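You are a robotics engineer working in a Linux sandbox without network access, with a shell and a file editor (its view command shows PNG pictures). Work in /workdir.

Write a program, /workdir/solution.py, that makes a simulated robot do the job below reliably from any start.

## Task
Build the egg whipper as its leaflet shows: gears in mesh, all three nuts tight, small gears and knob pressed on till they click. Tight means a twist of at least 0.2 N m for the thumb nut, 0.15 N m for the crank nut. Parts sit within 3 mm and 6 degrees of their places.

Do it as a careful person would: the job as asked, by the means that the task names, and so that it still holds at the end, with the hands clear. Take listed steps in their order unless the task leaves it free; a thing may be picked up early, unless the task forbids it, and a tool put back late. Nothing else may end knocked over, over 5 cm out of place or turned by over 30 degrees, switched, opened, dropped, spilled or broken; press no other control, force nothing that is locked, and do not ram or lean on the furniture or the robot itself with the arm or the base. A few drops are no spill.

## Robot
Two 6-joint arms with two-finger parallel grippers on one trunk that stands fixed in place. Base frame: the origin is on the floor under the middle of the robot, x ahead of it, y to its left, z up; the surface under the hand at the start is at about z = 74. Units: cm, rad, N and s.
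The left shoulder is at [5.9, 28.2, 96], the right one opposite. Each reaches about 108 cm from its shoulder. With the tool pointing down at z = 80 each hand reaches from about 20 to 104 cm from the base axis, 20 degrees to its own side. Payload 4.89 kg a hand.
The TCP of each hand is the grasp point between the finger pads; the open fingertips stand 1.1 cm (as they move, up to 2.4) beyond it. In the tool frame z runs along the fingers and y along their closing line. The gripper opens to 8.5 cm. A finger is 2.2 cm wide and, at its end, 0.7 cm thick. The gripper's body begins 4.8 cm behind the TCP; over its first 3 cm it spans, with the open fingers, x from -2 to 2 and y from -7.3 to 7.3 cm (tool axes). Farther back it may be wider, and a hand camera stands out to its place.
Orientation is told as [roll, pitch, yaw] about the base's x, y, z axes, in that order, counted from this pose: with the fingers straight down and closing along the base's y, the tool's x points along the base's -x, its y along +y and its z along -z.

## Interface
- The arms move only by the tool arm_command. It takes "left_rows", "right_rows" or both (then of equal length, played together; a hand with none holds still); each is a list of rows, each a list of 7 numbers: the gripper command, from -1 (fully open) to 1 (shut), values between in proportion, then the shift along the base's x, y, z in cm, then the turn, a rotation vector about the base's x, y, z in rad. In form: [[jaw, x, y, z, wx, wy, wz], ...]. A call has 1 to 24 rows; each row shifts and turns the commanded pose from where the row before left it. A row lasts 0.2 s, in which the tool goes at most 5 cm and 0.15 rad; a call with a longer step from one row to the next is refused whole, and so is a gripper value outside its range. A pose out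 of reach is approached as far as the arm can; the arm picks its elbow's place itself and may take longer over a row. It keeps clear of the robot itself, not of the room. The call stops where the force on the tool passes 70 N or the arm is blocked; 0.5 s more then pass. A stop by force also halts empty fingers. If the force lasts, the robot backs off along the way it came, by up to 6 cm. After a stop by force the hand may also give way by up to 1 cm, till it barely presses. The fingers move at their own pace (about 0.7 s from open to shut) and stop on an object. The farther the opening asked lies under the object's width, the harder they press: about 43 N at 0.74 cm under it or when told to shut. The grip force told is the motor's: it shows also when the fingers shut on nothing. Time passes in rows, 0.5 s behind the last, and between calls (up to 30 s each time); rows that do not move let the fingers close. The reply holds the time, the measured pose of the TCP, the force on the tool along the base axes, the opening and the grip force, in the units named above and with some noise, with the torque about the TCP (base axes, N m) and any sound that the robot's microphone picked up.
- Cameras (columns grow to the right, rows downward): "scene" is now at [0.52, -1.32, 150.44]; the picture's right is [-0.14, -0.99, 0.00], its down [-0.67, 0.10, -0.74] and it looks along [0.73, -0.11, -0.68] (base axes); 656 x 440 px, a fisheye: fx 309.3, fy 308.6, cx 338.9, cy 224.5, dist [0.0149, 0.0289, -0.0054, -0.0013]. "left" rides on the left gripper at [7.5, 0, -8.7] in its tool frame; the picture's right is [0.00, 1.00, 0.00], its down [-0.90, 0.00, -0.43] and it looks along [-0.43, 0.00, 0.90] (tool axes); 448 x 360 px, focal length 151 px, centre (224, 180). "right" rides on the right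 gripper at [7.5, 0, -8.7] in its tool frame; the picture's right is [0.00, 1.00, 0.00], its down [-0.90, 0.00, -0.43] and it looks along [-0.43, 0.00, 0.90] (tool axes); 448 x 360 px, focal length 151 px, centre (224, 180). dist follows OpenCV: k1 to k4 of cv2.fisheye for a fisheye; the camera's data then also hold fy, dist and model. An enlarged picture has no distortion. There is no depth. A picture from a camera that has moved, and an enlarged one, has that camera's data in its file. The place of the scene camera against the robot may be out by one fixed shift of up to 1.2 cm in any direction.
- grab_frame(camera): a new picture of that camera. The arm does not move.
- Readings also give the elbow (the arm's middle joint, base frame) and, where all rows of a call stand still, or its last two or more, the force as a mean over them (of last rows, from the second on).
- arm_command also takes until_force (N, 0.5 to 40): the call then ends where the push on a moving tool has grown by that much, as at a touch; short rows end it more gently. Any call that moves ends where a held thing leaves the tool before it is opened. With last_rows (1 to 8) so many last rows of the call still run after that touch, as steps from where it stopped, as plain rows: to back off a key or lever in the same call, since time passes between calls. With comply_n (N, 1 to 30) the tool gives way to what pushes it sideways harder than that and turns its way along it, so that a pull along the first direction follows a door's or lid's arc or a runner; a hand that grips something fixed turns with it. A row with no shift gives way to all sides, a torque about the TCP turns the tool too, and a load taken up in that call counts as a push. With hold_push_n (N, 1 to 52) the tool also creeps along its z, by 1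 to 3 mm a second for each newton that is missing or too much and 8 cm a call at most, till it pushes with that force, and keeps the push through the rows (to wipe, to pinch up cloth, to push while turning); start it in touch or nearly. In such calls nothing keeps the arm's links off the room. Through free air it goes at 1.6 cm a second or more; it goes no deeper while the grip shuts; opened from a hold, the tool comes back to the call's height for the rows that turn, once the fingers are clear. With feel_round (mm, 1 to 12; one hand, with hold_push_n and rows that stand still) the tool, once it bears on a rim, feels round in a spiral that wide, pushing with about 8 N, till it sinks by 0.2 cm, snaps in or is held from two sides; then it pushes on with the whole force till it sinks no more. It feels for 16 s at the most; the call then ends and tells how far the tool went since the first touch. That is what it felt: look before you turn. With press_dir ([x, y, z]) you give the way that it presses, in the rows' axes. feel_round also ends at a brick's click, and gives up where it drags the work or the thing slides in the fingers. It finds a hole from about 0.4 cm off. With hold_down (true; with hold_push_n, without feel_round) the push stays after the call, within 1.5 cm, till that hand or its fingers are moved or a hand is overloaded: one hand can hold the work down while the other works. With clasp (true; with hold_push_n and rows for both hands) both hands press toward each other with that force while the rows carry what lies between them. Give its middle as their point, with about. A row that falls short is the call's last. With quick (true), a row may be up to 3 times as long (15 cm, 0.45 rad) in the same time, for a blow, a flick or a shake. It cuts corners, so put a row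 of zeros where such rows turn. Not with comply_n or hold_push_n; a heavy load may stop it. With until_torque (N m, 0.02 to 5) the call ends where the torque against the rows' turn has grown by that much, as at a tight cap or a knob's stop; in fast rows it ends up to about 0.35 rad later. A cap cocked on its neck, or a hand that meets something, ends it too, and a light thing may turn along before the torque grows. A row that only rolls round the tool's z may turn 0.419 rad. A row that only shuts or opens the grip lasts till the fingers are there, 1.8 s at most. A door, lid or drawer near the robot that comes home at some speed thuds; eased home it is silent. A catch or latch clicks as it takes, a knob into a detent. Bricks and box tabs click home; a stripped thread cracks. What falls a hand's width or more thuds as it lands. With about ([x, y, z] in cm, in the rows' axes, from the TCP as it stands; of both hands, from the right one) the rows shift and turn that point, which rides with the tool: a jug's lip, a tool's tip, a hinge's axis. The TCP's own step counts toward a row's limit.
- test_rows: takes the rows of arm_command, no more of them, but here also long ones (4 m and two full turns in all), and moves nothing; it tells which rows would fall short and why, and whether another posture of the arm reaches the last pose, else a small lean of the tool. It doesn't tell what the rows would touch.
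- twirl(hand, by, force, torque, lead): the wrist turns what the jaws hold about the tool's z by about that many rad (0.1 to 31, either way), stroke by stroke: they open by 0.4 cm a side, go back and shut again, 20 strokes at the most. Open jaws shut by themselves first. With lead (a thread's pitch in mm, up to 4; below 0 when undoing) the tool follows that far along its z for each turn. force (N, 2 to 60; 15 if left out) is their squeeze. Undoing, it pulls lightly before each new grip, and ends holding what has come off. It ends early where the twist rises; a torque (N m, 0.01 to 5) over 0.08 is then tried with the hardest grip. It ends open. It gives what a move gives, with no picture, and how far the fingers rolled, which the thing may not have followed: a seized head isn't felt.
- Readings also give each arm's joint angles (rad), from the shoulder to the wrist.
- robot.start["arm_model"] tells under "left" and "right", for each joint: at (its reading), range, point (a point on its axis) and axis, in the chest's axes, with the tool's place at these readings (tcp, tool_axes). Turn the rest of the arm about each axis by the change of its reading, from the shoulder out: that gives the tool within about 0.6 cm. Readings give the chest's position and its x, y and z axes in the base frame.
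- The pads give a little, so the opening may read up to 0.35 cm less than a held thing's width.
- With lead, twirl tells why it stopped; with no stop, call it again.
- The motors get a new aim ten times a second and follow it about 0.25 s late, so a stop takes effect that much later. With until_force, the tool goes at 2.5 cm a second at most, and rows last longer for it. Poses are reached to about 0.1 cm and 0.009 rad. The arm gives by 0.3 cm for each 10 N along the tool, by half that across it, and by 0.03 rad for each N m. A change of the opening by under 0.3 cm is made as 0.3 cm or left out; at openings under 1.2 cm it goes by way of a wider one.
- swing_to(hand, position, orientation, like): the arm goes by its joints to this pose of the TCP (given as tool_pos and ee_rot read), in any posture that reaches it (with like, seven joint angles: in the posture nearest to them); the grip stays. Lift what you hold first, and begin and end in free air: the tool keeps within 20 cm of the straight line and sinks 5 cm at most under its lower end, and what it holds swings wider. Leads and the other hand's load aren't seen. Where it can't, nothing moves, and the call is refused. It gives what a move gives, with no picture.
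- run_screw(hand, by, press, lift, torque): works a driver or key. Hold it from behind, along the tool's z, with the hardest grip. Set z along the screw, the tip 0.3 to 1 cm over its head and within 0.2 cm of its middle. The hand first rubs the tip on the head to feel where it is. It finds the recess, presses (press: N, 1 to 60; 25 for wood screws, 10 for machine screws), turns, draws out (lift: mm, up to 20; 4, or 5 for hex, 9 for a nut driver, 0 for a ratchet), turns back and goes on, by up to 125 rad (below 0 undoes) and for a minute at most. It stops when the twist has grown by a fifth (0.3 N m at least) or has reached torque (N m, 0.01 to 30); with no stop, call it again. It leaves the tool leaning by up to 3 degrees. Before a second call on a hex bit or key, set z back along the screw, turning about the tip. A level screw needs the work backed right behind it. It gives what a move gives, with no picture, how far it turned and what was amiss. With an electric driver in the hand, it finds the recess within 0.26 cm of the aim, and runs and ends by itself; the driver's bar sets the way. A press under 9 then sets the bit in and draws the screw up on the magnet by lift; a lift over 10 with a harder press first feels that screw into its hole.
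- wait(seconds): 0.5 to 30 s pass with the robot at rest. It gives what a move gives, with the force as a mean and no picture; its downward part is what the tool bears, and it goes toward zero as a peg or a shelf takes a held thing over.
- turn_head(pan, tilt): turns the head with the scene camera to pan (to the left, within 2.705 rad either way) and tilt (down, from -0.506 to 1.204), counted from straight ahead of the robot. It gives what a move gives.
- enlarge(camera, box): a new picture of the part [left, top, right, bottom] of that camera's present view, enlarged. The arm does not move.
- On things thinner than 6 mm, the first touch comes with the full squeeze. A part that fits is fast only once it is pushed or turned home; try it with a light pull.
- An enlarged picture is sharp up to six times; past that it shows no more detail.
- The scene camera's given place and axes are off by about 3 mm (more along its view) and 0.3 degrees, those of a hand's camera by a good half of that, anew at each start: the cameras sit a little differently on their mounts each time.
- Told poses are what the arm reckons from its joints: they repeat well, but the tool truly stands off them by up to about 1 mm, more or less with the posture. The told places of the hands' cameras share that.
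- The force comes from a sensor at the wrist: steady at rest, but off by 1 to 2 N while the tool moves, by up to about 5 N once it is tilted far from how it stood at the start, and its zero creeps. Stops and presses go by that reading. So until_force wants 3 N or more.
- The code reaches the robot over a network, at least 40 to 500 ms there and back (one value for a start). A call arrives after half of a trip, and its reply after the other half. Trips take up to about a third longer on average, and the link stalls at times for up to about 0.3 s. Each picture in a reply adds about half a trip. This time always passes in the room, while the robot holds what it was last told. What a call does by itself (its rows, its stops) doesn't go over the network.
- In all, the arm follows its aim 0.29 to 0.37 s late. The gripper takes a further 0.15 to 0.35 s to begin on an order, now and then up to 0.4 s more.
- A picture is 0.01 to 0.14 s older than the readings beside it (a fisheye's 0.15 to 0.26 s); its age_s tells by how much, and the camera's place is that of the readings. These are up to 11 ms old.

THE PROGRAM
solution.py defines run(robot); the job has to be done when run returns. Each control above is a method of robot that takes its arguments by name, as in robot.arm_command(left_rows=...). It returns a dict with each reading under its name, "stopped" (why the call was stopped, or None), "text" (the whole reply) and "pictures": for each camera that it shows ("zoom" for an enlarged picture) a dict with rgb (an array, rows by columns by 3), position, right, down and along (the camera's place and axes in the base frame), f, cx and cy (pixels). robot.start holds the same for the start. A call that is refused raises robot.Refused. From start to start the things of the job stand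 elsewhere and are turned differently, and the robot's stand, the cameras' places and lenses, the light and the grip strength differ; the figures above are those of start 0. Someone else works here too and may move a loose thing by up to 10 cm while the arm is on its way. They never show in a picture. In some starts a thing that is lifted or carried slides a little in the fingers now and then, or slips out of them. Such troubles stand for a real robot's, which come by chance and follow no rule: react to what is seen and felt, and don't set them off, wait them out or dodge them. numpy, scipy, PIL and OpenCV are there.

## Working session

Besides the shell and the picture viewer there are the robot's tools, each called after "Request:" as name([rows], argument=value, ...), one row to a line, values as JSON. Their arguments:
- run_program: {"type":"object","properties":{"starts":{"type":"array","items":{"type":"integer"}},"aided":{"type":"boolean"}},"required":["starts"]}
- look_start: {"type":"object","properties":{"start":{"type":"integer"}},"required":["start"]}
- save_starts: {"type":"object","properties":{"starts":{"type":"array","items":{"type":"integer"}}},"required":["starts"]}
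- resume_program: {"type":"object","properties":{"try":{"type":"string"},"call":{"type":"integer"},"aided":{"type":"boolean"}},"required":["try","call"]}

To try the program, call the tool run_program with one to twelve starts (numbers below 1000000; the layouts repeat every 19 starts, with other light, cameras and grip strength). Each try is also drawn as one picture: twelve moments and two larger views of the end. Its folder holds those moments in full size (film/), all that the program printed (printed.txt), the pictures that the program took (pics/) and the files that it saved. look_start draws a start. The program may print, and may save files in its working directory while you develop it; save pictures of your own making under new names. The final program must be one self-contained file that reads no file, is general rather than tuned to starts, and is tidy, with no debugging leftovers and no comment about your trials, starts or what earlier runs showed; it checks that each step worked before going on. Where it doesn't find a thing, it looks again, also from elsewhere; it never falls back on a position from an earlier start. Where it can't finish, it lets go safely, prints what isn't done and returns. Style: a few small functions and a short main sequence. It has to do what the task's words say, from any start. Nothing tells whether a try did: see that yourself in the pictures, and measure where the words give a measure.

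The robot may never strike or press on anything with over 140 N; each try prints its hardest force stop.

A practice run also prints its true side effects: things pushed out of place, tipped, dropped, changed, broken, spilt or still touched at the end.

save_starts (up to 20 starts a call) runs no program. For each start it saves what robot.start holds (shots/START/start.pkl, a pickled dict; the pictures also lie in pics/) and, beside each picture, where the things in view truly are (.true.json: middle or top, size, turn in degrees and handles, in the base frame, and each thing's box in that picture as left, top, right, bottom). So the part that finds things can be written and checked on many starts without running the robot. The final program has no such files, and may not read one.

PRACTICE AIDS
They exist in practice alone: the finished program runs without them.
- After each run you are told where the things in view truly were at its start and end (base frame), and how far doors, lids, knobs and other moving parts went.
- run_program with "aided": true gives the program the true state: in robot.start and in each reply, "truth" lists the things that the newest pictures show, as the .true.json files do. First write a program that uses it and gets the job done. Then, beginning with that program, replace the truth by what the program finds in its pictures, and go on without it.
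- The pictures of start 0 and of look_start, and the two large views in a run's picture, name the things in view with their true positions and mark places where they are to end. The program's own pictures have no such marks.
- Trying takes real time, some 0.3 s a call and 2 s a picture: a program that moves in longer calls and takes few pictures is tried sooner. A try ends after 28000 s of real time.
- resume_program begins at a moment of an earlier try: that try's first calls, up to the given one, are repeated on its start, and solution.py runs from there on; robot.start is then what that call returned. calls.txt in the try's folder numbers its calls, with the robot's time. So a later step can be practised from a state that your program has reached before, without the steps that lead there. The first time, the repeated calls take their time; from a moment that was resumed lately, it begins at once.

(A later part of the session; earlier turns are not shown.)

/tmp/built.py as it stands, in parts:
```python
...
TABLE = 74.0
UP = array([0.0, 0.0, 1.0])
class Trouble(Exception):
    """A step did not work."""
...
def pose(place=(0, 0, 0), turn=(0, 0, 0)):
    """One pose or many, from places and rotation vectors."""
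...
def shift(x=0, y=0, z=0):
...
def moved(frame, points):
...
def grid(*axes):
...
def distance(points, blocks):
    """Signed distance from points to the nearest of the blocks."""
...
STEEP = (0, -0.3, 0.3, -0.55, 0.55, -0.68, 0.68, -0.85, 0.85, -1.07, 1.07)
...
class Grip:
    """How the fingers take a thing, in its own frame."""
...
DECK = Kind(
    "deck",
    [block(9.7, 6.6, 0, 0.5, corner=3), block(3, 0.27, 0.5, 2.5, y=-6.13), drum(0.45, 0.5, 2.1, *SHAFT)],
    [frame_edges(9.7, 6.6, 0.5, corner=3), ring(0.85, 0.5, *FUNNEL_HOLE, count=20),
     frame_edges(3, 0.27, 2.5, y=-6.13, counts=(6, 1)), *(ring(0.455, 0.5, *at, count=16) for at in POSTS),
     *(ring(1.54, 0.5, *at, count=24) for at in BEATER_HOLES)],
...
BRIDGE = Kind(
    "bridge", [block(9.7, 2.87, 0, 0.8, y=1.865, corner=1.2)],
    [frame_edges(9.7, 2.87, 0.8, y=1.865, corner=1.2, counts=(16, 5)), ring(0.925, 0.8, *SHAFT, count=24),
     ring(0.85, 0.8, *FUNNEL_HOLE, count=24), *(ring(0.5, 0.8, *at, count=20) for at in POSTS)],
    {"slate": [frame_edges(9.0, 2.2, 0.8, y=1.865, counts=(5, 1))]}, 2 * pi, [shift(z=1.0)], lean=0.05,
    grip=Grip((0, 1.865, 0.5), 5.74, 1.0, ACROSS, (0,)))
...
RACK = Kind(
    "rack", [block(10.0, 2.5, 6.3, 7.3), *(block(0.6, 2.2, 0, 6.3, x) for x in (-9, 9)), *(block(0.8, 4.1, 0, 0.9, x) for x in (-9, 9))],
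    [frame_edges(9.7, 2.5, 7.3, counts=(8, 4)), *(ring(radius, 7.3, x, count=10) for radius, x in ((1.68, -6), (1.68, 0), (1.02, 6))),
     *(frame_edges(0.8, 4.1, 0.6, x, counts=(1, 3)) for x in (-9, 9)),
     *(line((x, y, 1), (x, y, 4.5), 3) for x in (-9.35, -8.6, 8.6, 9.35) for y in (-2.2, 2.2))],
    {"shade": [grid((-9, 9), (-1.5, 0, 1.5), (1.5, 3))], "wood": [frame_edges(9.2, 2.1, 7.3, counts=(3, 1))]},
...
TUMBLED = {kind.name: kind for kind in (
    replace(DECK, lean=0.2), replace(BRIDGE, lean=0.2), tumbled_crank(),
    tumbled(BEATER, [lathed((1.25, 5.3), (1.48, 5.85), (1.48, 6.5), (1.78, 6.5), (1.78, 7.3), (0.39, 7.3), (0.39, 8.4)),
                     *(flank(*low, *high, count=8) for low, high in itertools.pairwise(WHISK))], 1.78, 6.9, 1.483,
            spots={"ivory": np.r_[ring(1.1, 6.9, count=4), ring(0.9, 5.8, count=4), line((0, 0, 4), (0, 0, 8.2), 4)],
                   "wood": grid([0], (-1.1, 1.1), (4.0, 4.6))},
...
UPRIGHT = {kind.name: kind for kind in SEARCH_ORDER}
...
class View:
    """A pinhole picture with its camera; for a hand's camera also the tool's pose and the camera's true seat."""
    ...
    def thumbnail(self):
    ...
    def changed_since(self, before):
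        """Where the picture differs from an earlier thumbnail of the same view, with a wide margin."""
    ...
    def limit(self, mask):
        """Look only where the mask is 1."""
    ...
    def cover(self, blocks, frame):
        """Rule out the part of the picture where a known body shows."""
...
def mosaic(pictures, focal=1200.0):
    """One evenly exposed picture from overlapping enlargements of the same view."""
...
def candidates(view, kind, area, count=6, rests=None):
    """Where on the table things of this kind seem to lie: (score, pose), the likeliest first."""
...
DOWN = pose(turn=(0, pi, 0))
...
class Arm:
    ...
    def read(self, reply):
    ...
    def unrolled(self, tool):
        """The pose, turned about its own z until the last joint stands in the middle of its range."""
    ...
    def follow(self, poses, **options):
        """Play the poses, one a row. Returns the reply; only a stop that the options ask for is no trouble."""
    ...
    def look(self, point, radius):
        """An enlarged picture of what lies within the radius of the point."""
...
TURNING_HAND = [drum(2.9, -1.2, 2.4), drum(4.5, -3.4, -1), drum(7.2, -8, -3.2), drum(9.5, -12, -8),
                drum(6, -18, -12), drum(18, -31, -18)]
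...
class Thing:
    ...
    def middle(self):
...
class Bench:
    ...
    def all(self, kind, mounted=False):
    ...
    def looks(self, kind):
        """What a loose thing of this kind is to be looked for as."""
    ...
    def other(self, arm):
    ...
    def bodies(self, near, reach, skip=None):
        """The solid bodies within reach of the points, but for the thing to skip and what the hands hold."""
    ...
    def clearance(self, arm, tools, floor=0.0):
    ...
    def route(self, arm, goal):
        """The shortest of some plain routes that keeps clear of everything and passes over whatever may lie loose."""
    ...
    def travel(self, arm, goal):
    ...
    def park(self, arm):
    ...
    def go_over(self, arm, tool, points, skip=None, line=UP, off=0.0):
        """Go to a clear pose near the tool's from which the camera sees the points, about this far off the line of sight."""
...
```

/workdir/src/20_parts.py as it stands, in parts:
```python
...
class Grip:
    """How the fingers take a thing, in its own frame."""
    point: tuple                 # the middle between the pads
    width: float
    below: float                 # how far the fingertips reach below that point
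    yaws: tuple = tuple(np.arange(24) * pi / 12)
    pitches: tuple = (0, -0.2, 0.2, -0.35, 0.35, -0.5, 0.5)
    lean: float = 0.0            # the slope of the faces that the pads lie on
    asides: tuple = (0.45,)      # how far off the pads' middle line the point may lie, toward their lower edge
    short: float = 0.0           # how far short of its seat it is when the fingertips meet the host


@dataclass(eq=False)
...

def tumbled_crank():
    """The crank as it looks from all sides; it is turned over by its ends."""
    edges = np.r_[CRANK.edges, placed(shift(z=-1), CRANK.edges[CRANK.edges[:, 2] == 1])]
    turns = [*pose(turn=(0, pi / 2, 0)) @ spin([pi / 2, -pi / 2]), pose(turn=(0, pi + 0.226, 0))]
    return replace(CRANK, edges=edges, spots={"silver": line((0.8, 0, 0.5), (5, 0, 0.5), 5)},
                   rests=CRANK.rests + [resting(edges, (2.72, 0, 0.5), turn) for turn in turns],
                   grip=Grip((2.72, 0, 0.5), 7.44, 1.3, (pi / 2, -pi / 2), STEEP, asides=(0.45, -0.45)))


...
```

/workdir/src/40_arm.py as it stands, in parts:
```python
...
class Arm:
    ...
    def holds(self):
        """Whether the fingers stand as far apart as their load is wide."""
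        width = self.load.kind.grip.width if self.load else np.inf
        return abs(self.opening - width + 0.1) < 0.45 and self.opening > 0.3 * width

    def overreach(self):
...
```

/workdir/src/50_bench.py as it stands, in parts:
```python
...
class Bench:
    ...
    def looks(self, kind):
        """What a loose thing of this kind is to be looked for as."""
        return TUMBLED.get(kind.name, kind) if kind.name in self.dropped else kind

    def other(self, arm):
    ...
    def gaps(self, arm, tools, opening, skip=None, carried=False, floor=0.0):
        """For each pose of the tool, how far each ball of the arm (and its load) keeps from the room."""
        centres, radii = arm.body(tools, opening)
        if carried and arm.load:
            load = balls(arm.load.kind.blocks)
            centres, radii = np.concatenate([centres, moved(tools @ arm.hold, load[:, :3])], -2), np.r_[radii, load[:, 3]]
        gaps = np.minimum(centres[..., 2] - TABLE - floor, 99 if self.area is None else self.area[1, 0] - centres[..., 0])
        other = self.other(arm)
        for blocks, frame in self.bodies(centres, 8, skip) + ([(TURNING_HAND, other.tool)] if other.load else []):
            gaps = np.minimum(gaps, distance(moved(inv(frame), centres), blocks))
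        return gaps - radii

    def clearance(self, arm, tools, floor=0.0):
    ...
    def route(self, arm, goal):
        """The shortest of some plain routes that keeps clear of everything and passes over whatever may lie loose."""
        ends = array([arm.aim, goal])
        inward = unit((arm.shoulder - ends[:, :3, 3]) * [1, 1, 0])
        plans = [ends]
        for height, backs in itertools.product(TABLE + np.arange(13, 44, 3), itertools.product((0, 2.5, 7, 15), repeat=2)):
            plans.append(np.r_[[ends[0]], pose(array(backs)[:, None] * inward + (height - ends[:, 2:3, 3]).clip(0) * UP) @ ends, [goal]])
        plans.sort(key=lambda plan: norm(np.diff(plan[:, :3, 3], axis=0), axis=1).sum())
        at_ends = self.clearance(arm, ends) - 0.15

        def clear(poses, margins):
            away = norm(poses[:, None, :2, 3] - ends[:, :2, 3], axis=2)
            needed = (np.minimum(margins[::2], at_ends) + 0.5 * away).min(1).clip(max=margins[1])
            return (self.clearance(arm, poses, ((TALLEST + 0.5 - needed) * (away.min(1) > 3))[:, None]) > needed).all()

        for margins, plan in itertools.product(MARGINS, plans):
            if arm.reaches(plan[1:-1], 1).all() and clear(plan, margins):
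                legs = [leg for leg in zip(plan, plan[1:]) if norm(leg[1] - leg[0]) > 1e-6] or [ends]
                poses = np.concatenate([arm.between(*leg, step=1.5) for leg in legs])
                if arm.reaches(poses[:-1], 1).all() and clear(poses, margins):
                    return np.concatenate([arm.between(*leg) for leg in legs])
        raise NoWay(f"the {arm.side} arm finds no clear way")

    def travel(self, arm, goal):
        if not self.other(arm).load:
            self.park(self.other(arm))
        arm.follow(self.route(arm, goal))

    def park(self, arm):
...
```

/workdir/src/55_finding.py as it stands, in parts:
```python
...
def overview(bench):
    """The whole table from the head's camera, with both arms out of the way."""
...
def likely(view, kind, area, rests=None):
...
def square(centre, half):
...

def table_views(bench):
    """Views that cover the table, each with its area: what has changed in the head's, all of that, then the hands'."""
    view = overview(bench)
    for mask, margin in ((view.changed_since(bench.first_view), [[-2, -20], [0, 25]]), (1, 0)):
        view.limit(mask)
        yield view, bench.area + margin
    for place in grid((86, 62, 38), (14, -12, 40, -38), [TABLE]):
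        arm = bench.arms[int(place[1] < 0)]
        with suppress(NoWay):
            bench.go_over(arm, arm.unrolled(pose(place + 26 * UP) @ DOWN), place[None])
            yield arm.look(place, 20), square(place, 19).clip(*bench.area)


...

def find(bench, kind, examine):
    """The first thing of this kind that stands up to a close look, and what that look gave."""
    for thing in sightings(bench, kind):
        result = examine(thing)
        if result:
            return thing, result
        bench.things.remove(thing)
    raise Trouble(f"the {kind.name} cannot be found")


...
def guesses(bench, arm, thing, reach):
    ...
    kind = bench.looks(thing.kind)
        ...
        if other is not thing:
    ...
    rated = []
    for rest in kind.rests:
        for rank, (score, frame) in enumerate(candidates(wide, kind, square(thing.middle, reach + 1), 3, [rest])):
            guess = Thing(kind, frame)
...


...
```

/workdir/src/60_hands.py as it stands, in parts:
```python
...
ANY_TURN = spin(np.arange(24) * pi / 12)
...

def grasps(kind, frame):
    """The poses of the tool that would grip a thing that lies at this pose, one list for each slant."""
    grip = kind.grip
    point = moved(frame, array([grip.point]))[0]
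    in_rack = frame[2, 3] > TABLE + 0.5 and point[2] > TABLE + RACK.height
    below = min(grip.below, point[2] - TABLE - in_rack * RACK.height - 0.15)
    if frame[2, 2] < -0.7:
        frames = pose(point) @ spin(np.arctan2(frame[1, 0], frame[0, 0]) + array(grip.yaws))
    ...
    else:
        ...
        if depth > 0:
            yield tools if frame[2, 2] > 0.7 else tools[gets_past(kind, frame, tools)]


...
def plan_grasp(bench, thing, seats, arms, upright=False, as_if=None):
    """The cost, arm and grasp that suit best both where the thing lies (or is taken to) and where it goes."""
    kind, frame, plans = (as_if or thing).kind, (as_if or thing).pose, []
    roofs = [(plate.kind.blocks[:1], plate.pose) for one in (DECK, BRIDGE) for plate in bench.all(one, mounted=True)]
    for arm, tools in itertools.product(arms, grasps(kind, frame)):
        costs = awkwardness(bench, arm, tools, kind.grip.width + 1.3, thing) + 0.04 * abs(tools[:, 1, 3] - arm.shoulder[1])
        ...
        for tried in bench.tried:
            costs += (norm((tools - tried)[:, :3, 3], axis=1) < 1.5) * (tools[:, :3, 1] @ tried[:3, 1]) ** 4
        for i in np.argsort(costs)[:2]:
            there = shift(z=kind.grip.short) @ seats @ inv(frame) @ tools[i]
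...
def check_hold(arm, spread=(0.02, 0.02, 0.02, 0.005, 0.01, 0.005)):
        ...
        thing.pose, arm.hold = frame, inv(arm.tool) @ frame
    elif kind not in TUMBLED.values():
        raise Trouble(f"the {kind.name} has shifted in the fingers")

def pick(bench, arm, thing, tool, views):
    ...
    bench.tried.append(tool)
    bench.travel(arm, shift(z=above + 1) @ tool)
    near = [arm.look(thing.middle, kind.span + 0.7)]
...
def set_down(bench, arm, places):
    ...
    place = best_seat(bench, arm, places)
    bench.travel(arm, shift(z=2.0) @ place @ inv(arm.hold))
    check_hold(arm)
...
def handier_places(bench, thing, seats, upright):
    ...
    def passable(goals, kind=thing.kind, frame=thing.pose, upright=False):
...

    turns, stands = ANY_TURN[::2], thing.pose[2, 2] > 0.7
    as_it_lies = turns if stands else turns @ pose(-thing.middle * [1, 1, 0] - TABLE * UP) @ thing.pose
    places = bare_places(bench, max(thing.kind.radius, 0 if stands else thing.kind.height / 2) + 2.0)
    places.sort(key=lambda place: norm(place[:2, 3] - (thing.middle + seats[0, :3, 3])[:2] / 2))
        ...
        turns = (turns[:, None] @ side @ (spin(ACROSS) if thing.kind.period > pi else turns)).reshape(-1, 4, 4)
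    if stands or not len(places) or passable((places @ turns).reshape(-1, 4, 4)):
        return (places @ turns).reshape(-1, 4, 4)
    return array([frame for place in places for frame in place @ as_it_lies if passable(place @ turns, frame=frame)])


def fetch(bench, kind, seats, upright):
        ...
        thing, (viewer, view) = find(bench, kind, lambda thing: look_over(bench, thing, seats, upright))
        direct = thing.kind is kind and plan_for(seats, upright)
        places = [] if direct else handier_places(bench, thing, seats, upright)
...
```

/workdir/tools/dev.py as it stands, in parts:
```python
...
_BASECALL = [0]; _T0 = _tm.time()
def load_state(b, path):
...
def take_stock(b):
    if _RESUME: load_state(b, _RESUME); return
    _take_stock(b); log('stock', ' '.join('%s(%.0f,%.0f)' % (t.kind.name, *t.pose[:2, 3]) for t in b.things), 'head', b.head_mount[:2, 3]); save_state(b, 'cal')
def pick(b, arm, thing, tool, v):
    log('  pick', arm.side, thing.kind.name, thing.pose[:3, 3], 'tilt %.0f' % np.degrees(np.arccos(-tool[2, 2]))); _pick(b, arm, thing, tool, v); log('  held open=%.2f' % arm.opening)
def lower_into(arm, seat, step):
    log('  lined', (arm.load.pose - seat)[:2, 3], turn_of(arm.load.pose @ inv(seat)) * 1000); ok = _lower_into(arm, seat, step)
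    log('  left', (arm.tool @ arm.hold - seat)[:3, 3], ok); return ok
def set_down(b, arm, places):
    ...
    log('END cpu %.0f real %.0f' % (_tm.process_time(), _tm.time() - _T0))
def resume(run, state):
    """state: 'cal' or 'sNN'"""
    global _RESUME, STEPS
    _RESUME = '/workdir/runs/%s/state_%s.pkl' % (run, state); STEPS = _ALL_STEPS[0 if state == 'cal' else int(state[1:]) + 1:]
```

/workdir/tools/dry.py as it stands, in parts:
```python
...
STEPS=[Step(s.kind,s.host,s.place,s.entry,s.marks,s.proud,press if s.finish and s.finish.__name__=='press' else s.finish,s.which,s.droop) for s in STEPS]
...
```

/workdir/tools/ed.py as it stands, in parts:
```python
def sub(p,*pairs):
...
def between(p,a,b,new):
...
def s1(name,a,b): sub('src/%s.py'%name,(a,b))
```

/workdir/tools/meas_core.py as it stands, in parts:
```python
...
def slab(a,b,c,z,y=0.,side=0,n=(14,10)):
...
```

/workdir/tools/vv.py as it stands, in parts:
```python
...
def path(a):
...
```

```bash
cd /workdir && python3 - <<'E'
exec(open('tools/ed.py').read())
# columns, floor, wary travel
s1('50_bench','''        """For each pose of the tool, how far each ball of the arm (and its load) keeps from the room."""''',
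'''        """For each pose of the tool, how far each ball of the arm (and its load) keeps from the room and from under things."""''')
s1('50_bench','''        other = self.other(arm)
        for blocks, frame in self.bodies(centres, 8, skip) + ([(TURNING_HAND, other.tool)] if other.load else []):
            gaps = np.minimum(gaps, distance(moved(inv(frame), centres), blocks))
''','''        other = self.other(arm)
        for blocks, frame in self.bodies(centres, 8, skip) + ([(TURNING_HAND, other.tool)] if other.load else []):
            blocks = [[*one[:5], -99, one[6]] for one in blocks] if frame[2, 2] > 0.7 else blocks
            gaps = np.minimum(gaps, distance(moved(inv(frame), centres), blocks))
''')
s1('50_bench','''        at_ends = self.clearance(arm, ends) - 0.15
''','''        at_ends = np.maximum(self.clearance(arm, ends) - 0.15, (-9, -0.7))
''')
s1('50_bench','''    def travel(self, arm, goal):
        if not self.other(arm).load:
            self.park(self.other(arm))
        arm.follow(self.route(arm, goal))
''','''    def travel(self, arm, goal, wary=0.0):
        """Go to the goal; within the wary distance of it, go slowly and stop at a touch."""
        if not self.other(arm).load:
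            self.park(self.other(arm))
        poses = self.route(arm, goal)
        far = len(np.trim_zeros(norm((poses - goal)[:, :3, 3], axis=1) >= wary, "b"))
        if far:
            arm.follow(poses[:far])
        if far < len(poses) and arm.follow(poses[far:], until_force=12)["stopped"]:
            raise Trouble(f"the {arm.side} hand was stopped on its way down")
''')
s1('50_bench','''        return TUMBLED.get(kind.name, kind) if kind.name in self.dropped else kind
''','''        return TUMBLED[kind.name] if kind.name in self.dropped & TUMBLED.keys() else UPRIGHT[kind.name]

    def shelves(self):
        """The whipper's upper plates, as far as they are on: the solid body of each, and the middle of its top."""
        plates = [(plate.kind.blocks[0], plate.pose) for kind in (DECK, BRIDGE) for plate in self.all(kind, mounted=True)]
        return [(([slab], frame), moved(frame, array([[*slab[:2], slab[6]]]))[0]) for slab, frame in plates]

    def level(self, point):
        """How high above the table a thing lies that has this point in it."""
        return max([0.0] + [top[2] - TABLE for (slab, frame), top in self.shelves()
                            if top[2] < point[2] and distance(moved(inv(frame), point[None]) * [1, 1, 0], slab)[0] < 1.0])
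''')
between('src/55_finding.py','def table_views(bench):','def find(bench','''def search_views(bench, tops):
    """Views to search, each with an area and a level: the head's, first where it has changed, then the hands'.

    Besides the table they cover the plates that have these tops.
    """
    view, on_tops = overview(bench), [(1, square(top, 11), top[2] - TABLE) for top in tops]
    for mask, area, level in [(view.changed_since(bench.first_view), bench.area + [[-2, -20], [0, 25]], 0), *on_tops, (1, bench.area, 0)]:
        view.limit(mask)
        yield view, area, level
    for place in [*tops, *grid((86, 62, 38), (14, -12, 40, -38), [TABLE])]:
        arm, level = bench.arms[int(place[1] < 0)], place[2] - TABLE
        with suppress(NoWay):
            bench.go_over(arm, arm.unrolled(pose(place + (26 - level) * UP) @ DOWN), place[None])
            yield arm.look(place, 20), square(place, 11 if level else 19).clip(*bench.area), level


def sightings(bench, kind):
    """Things that may be of this kind: those that are known, then those that a new search turns up."""
    yield from bench.all(kind)
    kind, offered = bench.looks(kind), []
    for view, area, level in search_views(bench, [top for _, top in bench.shelves() if kind.name in bench.dropped]):
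        for thing in bench.things:
            if thing.mounted or thing.kind.grip:
                view.cover([one for one in thing.kind.blocks if thing.pose[2, 3] + one[6] > TABLE + level + 0.2], thing.pose)
        rated = [(score - 0.2 * rank, Thing(kind, frame)) for rest in shift(z=level) @ kind.rests
                 for rank, (score, frame) in enumerate(likely(view, kind, area, [rest])[:3])]
        for _, thing in sorted(rated, key=lambda one: -one[0])[:5]:
            if abs(bench.level(thing.middle) - level) < 0.1 and all(norm(thing.middle - middle) > 3 for middle in offered):
                offered.append(thing.middle)
                bench.things.append(thing)
                yield thing


''')
s1('55_finding','''    for rest in kind.rests:
        for rank, (score, frame) in enumerate(candidates(wide''','''    for rest in shift(z=bench.level(thing.middle)) @ kind.rests:
        for rank, (score, frame) in enumerate(candidates(wide''')
s1('20_parts','''    short: float = 0.0           # how far short of its seat it is when the fingertips meet the host
''','''    short: float = 0.0           # how far short of its seat it is when the fingertips meet the host
    loose: bool = False          # whether the fingers just pinch it, at any turn and whatever its width there
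''')
s1('20_parts','''def tumbled_crank():''','''def pinched(kind):
    """The kind with a grip that only serves to take it out of a tight place."""
    grip = kind.grip
    return replace(kind, grip=Grip(grip.point, min(grip.width + 2.4, 7.0), 0.6, pitches=STEEP, loose=True))


def tumbled_crank():''')
s1('40_arm','''        width = self.load.kind.grip.width if self.load else np.inf
        return abs(self.opening - width + 0.1) < 0.45 and self.opening > 0.3 * width
''','''        if not self.load:
            return False
        grip = self.load.kind.grip
        return self.opening > 0.4 if grip.loose else abs(self.opening - grip.width + 0.1) < 0.45 and self.opening > 0.3 * grip.width
''')
s1('60_hands','''def grasps(kind, frame):
    """The poses of the tool that would grip a thing that lies at this pose, one list for each slant."""
    grip = kind.grip
    point = moved(frame, array([grip.point]))[0]
    in_rack = frame[2, 3] > TABLE + 0.5 and point[2] > TABLE + RACK.height
    below = min(grip.below, point[2] - TABLE - in_rack * RACK.height - 0.15)
    if frame[2, 2] < -0.7:''','''def grasps(kind, frame, level):
    """The poses of the tool that would grip a thing that lies at this pose and level, one list for each slant."""
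    grip = kind.grip
    point = moved(frame, array([grip.point]))[0]
    in_rack = frame[2, 3] > TABLE + 0.5 and point[2] > TABLE + RACK.height
    below = min(grip.below, point[2] - TABLE - (level or in_rack * RACK.height) - 0.15)
    if grip.loose or frame[2, 2] < -0.7:''')
s1('60_hands','yield tools if frame[2, 2] > 0.7 else','yield tools if frame[2, 2] > 0.7 and not grip.loose else')
s1('60_hands','''    roofs = [(plate.kind.blocks[:1], plate.pose) for one in (DECK, BRIDGE) for plate in bench.all(one, mounted=True)]
    for arm, tools in itertools.product(arms, grasps(kind, frame)):''','''    roofs = [body for body, _ in bench.shelves()]
    for arm, tools in itertools.product(arms, grasps(kind, frame, bench.level((as_if or thing).middle))):''')
s1('60_hands','''            costs += (norm((tools - tried)[:, :3, 3], axis=1) < 1.5) * (tools[:, :3, 1] @ tried[:3, 1]) ** 4
''','''            alike = (tools[:, :3, 1] @ tried[:3, 1]) ** 4 + (norm((tools - tried)[:, :3, :3], axis=(1, 2)) < 0.15)
            costs += alike * (norm((tools - tried)[:, :3, 3], axis=1) < 1.5)
''')
s1('60_hands','    elif kind not in TUMBLED.values():\n','    elif kind is UPRIGHT[kind.name]:\n')
s1('60_hands','bench.travel(arm, shift(z=above + 1) @ tool)','bench.travel(arm, shift(z=above + 1) @ tool, wary=4.5)')
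s1('60_hands','bench.travel(arm, shift(z=2.0) @ place @ inv(arm.hold))','bench.travel(arm, shift(z=2.0) @ place @ inv(arm.hold), wary=4.5)')
s1('60_hands','''    turns, stands = ANY_TURN[::2], thing.pose[2, 2] > 0.7
    as_it_lies = turns if stands else turns @ pose(-thing.middle * [1, 1, 0] - TABLE * UP) @ thing.pose
''','''    turns, stands = ANY_TURN[::2], thing.pose[2, 2] > 0.7
    as_it_lies = turns if stands else turns @ shift(*-thing.middle[:2], -TABLE - bench.level(thing.middle)) @ thing.pose
''')
s1('60_hands','''    if stands or not len(places) or passable((places @ turns).reshape(-1, 4, 4)):
        return (places @ turns).reshape(-1, 4, 4)
    return array([frame for place in places for frame in place @ as_it_lies if passable(place @ turns, frame=frame)])
''','''    if stands or not len(places) or not thing.kind.grip.loose and passable((places @ turns).reshape(-1, 4, 4)):
        return (places @ turns).reshape(-1, 4, 4)
    return array([frame for place in places for frame in place @ as_it_lies if passable(place @ turns, bench.looks(thing.kind), frame)])


def hemmed_in(bench, thing):
    """Whether there is no room for the thing's usual grip, or that grip has failed twice where it lies."""
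    failed = sum(norm(tool[:3, 3] + 2 * tool[:3, 2] - thing.middle) < 3 for tool in bench.tried)
    return failed % 4 > 1 and thing.kind.radius < 7 or not plan_grasp(bench, thing, thing.pose[None], bench.arms)
''')
s1('60_hands','''        direct = thing.kind is kind and''','''        if hemmed_in(bench, thing):
            thing.kind = pinched(thing.kind)
        direct = thing.kind is kind and''')
E
sed -n '/^def fetch/,/^def put_back/p' src/60_hands.py
```

```text
def fetch(bench, kind, seats, upright):
    """Get a thing of this kind into a hand that can take it to one of the seats; returns that arm."""
    def plan_for(goals, upright=False):
        return plan_grasp(bench, thing, goals, [viewer], upright) or plan_grasp(bench, thing, goals, bench.arms, upright)

    for _ in range(6):
        thing, (viewer, view) = find(bench, kind, lambda thing: look_over(bench, thing, seats, upright))
        if hemmed_in(bench, thing):
            thing.kind = pinched(thing.kind)
        direct = thing.kind is kind and plan_for(seats, upright)
        places = [] if direct else handier_places(bench, thing, seats, upright)
        plan = direct or len(places) and plan_for(places)
        if not plan:
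            break
        _, arm, tool = plan
        pick(bench, arm, thing, tool, [view] if arm is viewer else [])
        if direct:
            return arm
        set_down(bench, arm, places)
    raise Trouble(f"the {kind.name} cannot be gripped where it lies")


def put_back(bench, arm):
```

```bash
cd /workdir && python3 - <<'E'
exec(open('tools/ed.py').read())
between('src/60_hands.py','def hemmed_in','def fetch','''def hemmed_in(bench, thing):
    """Whether there is no room for a small thing's usual grip, or that grip has failed twice where it lies."""
    failures = sum(norm(tool[:3, 3] + 2 * tool[:3, 2] - thing.middle) < 3 for tool in bench.tried)
    return thing.kind.radius < 7 and (failures > 1 or not plan_grasp(bench, thing, thing.pose[None], bench.arms))


''')
sub('tools/dev.py',("    if _RESUME: load_state(b, _RESUME); return\n","""    if _RESUME:
        load_state(b, _RESUME); b.first_view = _first_view(_os.path.dirname(_RESUME))
        if _LATER:
            _BASECALL[0] = _LATER[0]; b.dropped |= set(_LATER[1])
            for a in b.arms: a.drift = shift(); a.read(b.robot.start); a.aim = a.tool
        return
"""),("def resume(run, state):","""_LATER = None
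def _first_view(d):
    import glob, json
    P = [dict(json.load(open(f.replace('.png', '.json'))), rgb=cv2.imread(f)[..., ::-1]) for f in sorted(glob.glob(d + '/pics/*_zoom.png'))[:6]]
    for p in P: p.setdefault('f', p.get('fx'))
    return View(mosaic(P)).thumbnail()
def resume(run, state, call=None, dropped=(), stop=99):"""),("    global _RESUME, STEPS\n","    global _RESUME, STEPS, _LATER, _STOP\n    _LATER = call and (call, dropped); _STOP = stop\n"))
E
grep -n "^-- step 5\|Trouble" runs/035_start105/log.txt | head -4 | cut -c1-80; sed -n '404,407p' runs/035_start108/calls.txt; echo "resume('035_start108','s13',405,(),15)" > /tmp/res.py; tools/build.sh tools/dev.py /tmp/res.py; (time OMP_NUM_THREADS=1 python3 tools/dry.py | sed -E 's/ [lr]( [lr])+( |$)/ . /g' | cut -c1-200) 2>&1 | head -30
```

```text
104:-- step 5 small gear call 154
131:!! Trouble: the right arm stopped: stopped in row 12 (right hand): the held 
134:-- step 5 small gear call 195
153:!! Trouble: the small gear cannot be found.
404 1201.0 s wait
405 1202.4 s wait
406 1204.9 s arm_command
407 1205.3 s enlarge
1905 solution.py
0 cpu22 rows1116 . l39 relay(knob 56,34->37,33 up) . 
1 cpu22 rows1092 . l39 relay(knob 60,39->48,17 up) . 
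2 cpu20 rows1230 . NO thumb nut . l32 relay(knob 86,2->74,34 up) . r20
3 cpu26 rows1132 . NO thumb nut . l39 relay(knob 85,41->75,43 up) . 
4 cpu23 rows1145 . l39 relay(knob 70,43->53,42 up) . 
5 cpu23 rows1249 . relay(thumb nut 95,14->40,9 up) . l39 relay(knob 63,30->47,22 up) . 
6 cpu23 rows1189 . relay(small gear 97,-36->51,-18 up) . l39 relay(knob 96,27->46,0 up) . r29
7 cpu23 rows1122 . l32 relay(knob 80,22->55,35 up) . 
8 cpu22 rows1116 . l39 relay(knob 72,48->50,27 up) . 
9 cpu25 rows1100 . l49 relay(knob 89,18->58,33 up) . 
10 cpu23 rows1066 . l49 relay(knob 65,37->47,7 up) . 
11 cpu23 rows1134 . NO crank nut l l39 relay(knob 83,26->49,34 up) . 
12 cpu22 rows1197 . l39 relay(knob 82,27->36,22 up) . 
13 cpu23 rows1063 . 
14 cpu23 rows1161 . r20 . relay(crank nut 95,24->47,27 up) l l39 relay(knob 86,22->47,27 up) . 
15 cpu30 rows1279 . relay(small gear 100,-42->54,-38 up) . relay(knob 84,-2->46,-15 lying) r39 relay(knob 46,-15->37,5 up) . 
16 cpu21 rows1142 . l39 relay(knob 91,21->48,30 up) . 
17 cpu23 rows1310 . relay(small gear 96,-31->39,-22 up) . l49 relay(knob 57,44->48,26 up) . 
18 cpu21 rows1135 . l49 relay(knob 64,29->81,20 up) . 

real	3m42.447s
user	7m16.707s
sys	0m1.530s
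```

Request:
resume_program(try="035_start108", call=405)

```text
start 108: the program ran to its end; ended at 1386 s after 119 calls; force stops 0; side effects: none; picture: runs/036_start108/film.png
truly, at the start (base frame, cm): whipper base middle [52.0, -2.4, 81.2], turned 173.0 degrees; whipper bowl middle [63.6, -30.5, 77.8], turned -75.0 degrees; gear deck middle [62.7, 18.9, 76.6], turned -88.0 degrees; bridge plate middle [75.8, 19.5, 75.8], turned -88.0 degrees; beater middle [52.5, -15.7, 78.2], turned -44.0 degrees; beater middle [87.3, -54.8, 78.2], turned 1.0 degrees; large gear middle [73.5, -4.5, 78.5], turned 104.0 degrees; spacer sleeve middle [40.4, 25.2, 75.3], turned 117.0 degrees; spacer sleeve middle [52.4, 14.7, 75.3], turned -93.0 degrees; crank arm middle [65.3, 31.9, 75.2], turned -178.0 degrees; funnel middle [96.2, -32.3, 77.3], turned 74.0 degrees; yolk strainer middle [96.7, -45.7, 74.9], turned 126.0 degrees; small gear middle [49.0, -42.0, 74.8], turned -108.0 degrees; small gear middle [45.1, -27.2, 74.8], turned -104.0 degrees; thumb nut middle [49.0, 43.4, 74.8], turned -64.0 degrees; thumb nut middle [45.4, 13.7, 74.8], turned -89.0 degrees
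truly, at the end (base frame, cm): whipper base middle [52.0, -2.4, 81.2], turned 173.0 degrees; whipper bowl middle [52.1, -3.0, 79.4], turned -128.0 degrees; gear deck middle [52.0, -3.0, 84.5], turned 173.0 degrees; bridge plate middle [51.8, -4.8, 86.8], turned 173.0 degrees; beater middle [54.4, -1.2, 81.5], turned 137.0 degrees; beater middle [50.2, -0.8, 81.5], turned 166.0 degrees; large gear middle [55.1, -6.8, 88.3], turned -74.0 degrees; spacer sleeve middle [43.9, -2.0, 85.1], turned 113.0 degrees; spacer sleeve middle [60.1, -4.0, 85.1], turned -87.0 degrees; crank arm middle [57.6, -6.2, 92.0], turned 13.0 degrees; funnel middle [96.2, -32.3, 77.3], turned 74.0 degrees; yolk strainer middle [96.7, -45.7, 74.9], turned 126.0 degrees; small gear middle [50.2, -0.8, 85.4], turned 64.0 degrees; small gear middle [54.4, -1.2, 85.4], turned 65.0 degrees; thumb nut middle [60.1, -4.0, 88.0], turned -96.0 degrees; thumb nut middle [43.8, -2.0, 88.0], turned -113.0 degrees
```

```bash
cd /workdir; ls runs | tail -5; tail -40 runs/036_start108/log.txt | cut -c1-200
```

```text
035_start107
035_start108
035_start109
035_start110
036_start108
  pick right knob [ 39.123 -18.901  75.152] tilt 49
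  #479 r1899 arm_c {'until_force': 12} z=81.57 F=[ 0.8 -0.8  3.4] M=[-0.16 -0.22  0.05] open=3.99  
  v038 fit knob n=2 sup=0.79 at [ 39.131 -18.889  75.155] d=[0.009 0.012 0.003] tilt=[ 0.705 -0.707] dyaw=-0.004
  v039 fit knob n=1 sup=0.81 at [ 39.127 -18.892  75.109] d=[ 0.01  -0.001  0.038] tilt=[ 0.708 -0.703] dyaw=0.007
  held open=2.55
  v040 fit knob n=1 sup=0.75 at [ 39.119 -18.88   78.107] d=[-0.004  0.001 -0.   ] tilt=[ 0.709 -0.703] dyaw=0.000
  v041 fit knob n=1 sup=0.75 at [ 39.122 -18.884  78.074] d=[-0.032  0.     0.018] tilt=[ 0.71  -0.701] dyaw=0.002
  v042 fit knob n=1 sup=0.75 at [ 39.123 -18.887  78.075] d=[-0.033 -0.001  0.015] tilt=[ 0.71 -0.7 ] dyaw=0.003
  v043 fit knob n=1 sup=0.75 at [ 39.127 -18.889  78.076] d=[-0.035 -0.     0.012] tilt=[ 0.71 -0.7 ] dyaw=0.003
  #488 r1931 arm_c {'until_force': 12} z=79.19 F=[-2.1 -0.6 -1.1] M=[-0.01 -0.31  0.17] open=2.55  
  v044 fit knob n=1 sup=0.80 at [ 61.35  -33.394  75.969] d=[ 0.004 -0.001  0.005] tilt=[ 0.002 -0.002] dyaw=-0.000
  #491 r1939 arm_c {'until_force': 5.0} z=77.24 F=[-1.9 -1.  -1.1] M=[ 0.02 -0.35  0.21] open=2.55 stopped in row 11 (right hand): FORCE 
  set down at [ 61.562 -33.532  74.   ] axis [0. 0. 1.]
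  v045 fit knob n=1 sup=1.00 at [ 61.508 -33.54   74.023] d=[-0.054 -0.008  0.023] tilt=[-0.  0.] dyaw=-0.000
  v046 fit knob n=1 sup=1.00 at [ 61.502 -33.541  74.024] d=[-0.016 -0.029  0.024] tilt=[ 0. -0.] dyaw=-0.000
  v047 fit knob n=1 sup=0.30 at [ 60.406 -34.238  75.15 ] d=[-0.006 -0.013 -0.   ] tilt=[-0.695 -0.717] dyaw=-0.037
  v048 fit knob n=1 sup=0.12 at [ 58.333 -36.27   75.147] d=[ 0.191  0.478 -0.003] tilt=[0.649 0.758] dyaw=0.025
  v049 fit knob n=1 sup=0.32 at [ 62.345 -34.347  75.152] d=[0.62  0.491 0.002] tilt=[-0.705  0.706] dyaw=0.088
  v050 fit knob n=1 sup=0.32 at [ 60.189 -32.396  75.152] d=[ 0.643 -0.162  0.002] tilt=[ 0.734 -0.676] dyaw=0.130
  v051 fit knob n=1 sup=0.17 at [ 59.187 -34.151  74.001] d=[ 0.001 -0.009  0.001] tilt=[ 0. -0.] dyaw=-0.000
  v052 fit knob n=1 sup=0.27 at [ 62.408 -32.902  75.153] d=[ 0.566 -0.574  0.003] tilt=[-0.778 -0.625] dyaw=-0.140
  v053 fit knob n=1 sup=0.38 at [ 59.667 -35.118  75.147] d=[ 0.146 -0.314 -0.003] tilt=[0.767 0.639] dyaw=-0.123
  v054 fit knob n=1 sup=0.22 at [ 60.542 -33.684  74.001] d=[-0.002  0.058  0.001] tilt=[0. 0.] dyaw=-0.000
  pick right knob [ 61.508 -33.54   74.023] tilt 0
  #504 r1963 arm_c {'until_force': 12} z=81.45 F=[ 0.5 -2.  -0.6] M=[0.29 0.07 0.04] open=4.03  
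  v055 fit knob n=2 sup=0.86 at [ 61.51  -33.547  74.048] d=[ 0.002 -0.007  0.025] tilt=[-0.  0.] dyaw=0.000
  v056 fit knob n=1 sup=0.80 at [ 61.501 -33.557  74.057] d=[-0.014 -0.022 -0.032] tilt=[0.002 0.003] dyaw=-0.000
  held open=2.55
  v057 fit bridge n=1 sup=0.94 at [51.923 -2.973 86.438] d=[-0.07  -0.045  0.001] tilt=[ 0. -0.] dyaw=-0.002
  v058 fit crank n=1 sup=0.97 at [55.004 -6.785 90.778] d=[-0.058 -0.059 -0.001] tilt=[-0.  0.] dyaw=0.009
  v059 fit knob n=1 sup=0.91 at [67.579 -8.538 96.196] d=[-0.005 -0.003 -0.004] tilt=[-0.001  0.003] dyaw=-0.000
  v060 fit knob n=1 sup=0.88 at [60.418 -5.628 94.267] d=[-0.004  0.002 -0.002] tilt=[-0.01   0.001] dyaw=-0.000
  v061 fit knob n=1 sup=0.87 at [60.409 -5.526 94.204] d=[-0.005 -0.002 -0.002] tilt=[-0.002  0.001] dyaw=-0.000
  lined [-0.007  0.03 ] [-0.581 -2.311  1.147]
  #520 r2005 arm_c {'until_force': 6.0} z=94.65 F=[ 0.  -0.6 -0.1] M=[ 0.1  -0.04  0.03] open=2.55 stopped in row 10 (right hand): FORCE 
  left [0.061 0.041 0.116] True
  #521 r2019 arm_c {'until_force': 30} z=94.08 F=[ 4.7 -0.7 22.2] M=[0.11 0.13 0.08] open=2.55  [('heard', 'snap')]
  v062 fit knob n=1 sup=0.82 at [60.368 -5.493 91.821] d=[-0.064  0.045  0.043] tilt=[-0.01   0.001] dyaw=0.000
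== s14 done: call 524 t=1385.4 real=2027
END cpu 25 real 2027
```

```bash
cd /workdir; wc -l src/*.py
```

```text
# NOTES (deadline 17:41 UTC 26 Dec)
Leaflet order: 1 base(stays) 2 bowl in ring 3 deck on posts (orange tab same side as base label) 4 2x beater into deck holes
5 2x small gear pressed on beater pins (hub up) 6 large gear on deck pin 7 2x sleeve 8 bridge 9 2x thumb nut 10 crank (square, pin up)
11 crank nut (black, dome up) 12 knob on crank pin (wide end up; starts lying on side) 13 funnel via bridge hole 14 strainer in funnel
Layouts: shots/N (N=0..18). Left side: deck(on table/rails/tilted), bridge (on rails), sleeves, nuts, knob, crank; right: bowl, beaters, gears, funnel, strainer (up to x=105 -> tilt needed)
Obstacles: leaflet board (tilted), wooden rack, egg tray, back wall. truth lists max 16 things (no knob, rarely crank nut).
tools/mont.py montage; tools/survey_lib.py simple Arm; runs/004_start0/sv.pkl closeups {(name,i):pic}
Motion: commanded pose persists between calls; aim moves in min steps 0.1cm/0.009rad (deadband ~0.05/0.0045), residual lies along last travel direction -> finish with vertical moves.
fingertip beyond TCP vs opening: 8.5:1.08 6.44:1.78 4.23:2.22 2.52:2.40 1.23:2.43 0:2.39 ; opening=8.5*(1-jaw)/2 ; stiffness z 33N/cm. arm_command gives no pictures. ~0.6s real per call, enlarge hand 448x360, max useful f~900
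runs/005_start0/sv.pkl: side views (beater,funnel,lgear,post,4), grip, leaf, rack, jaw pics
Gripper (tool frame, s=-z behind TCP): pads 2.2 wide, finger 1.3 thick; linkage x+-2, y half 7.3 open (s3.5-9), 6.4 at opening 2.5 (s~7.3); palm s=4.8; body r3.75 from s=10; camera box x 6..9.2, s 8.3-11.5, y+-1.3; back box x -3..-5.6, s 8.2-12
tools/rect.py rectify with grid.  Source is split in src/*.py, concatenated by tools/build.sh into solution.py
## measured geometry (cm). W frame: x along posts, label/tab at -y
base: slab 10.5x7.2 (half) r3 top z1.2; ring ro6.02 ri~5.55 z~1.85; posts x=+-8.2 shoulder r.8 z9.2, post r.4 top z14.4 r.3 (thread from 13.2); label half 3x.6 y-7.8 z.66
deck: half 9.7x6.6 r3, thick~.5; post holes r.455; beater holes (+-2.1,-2) r1.54; funnel hole (3.5,3) r.85; pin (-3.55,3.41) h1.6 r.5 top r.32; tab half 3x.27 y-6.13 h2.0
bridge: half 9.7x2.87 r1.2 centre y1.865 thick .8 (on rails z1.4); post holes r.5; shaft hole r.925; funnel hole r.85
sleeve r.9 (top .85) hole .455 h2.7; nut r1.4(top1.35) hole .42 h1.5; cnut 12-gon r1.25 h1.6 top r.8 (cyl to 1.1)
sgear body r1.62 z1.0, hub r.87 z1.6, hole .42, 12 teeth tip 2.38; lgear body r3.03 z1.6, hub r1.1 z2.2, 20 teeth tip 3.78 (teeth at 0 deg = square face normal), shaft r.8 to z7 (top r.68), square half .45 to 7.9, thread r.3 to 9.07 (top r.22)
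crank: square hole half .49 at origin, bar x -1..6.45 half w .98 thick 1, pin x5.55 r.4 top z2.45 r.27. leaflet crank direction ~195deg in W
knob: r1.15 z0..1.6, r1.3 at 2.4, 1.15 at 3.1, top 3.35; hole at z=0 end. beater: collar r1.78 z6.5-7.3, boss r1.48, pin r.39 top 8.5, whisk r1.25 (in rack +0.8)
funnel rim r2.71/2.45 z5.5-6.6, stem r.7 to z4.2 (in rack +2.8); strainer rim r2.71/2.45 h1.8; bowl rim r6.25-6.32 z7.55
leaflet 42x30 board, top edge z~100.5, 14.5 behind foot; wall ~20 behind leaflet foot; rack top 20.3x5 z81.3 holes -5.85(r1.68),0(r1.68),+6.3(r1.02), feet 8.2x1.6 at +-9.15; eggs r2.2 top~81
   29 src/00_head.py
  124 src/10_geometry.py
  220 src/20_parts.py
  322 src/30_vision.py
  176 src/40_arm.py
  146 src/50_bench.py
  224 src/55_finding.py
  239 src/60_hands.py
  299 src/70_steps.py
 1779 total
```

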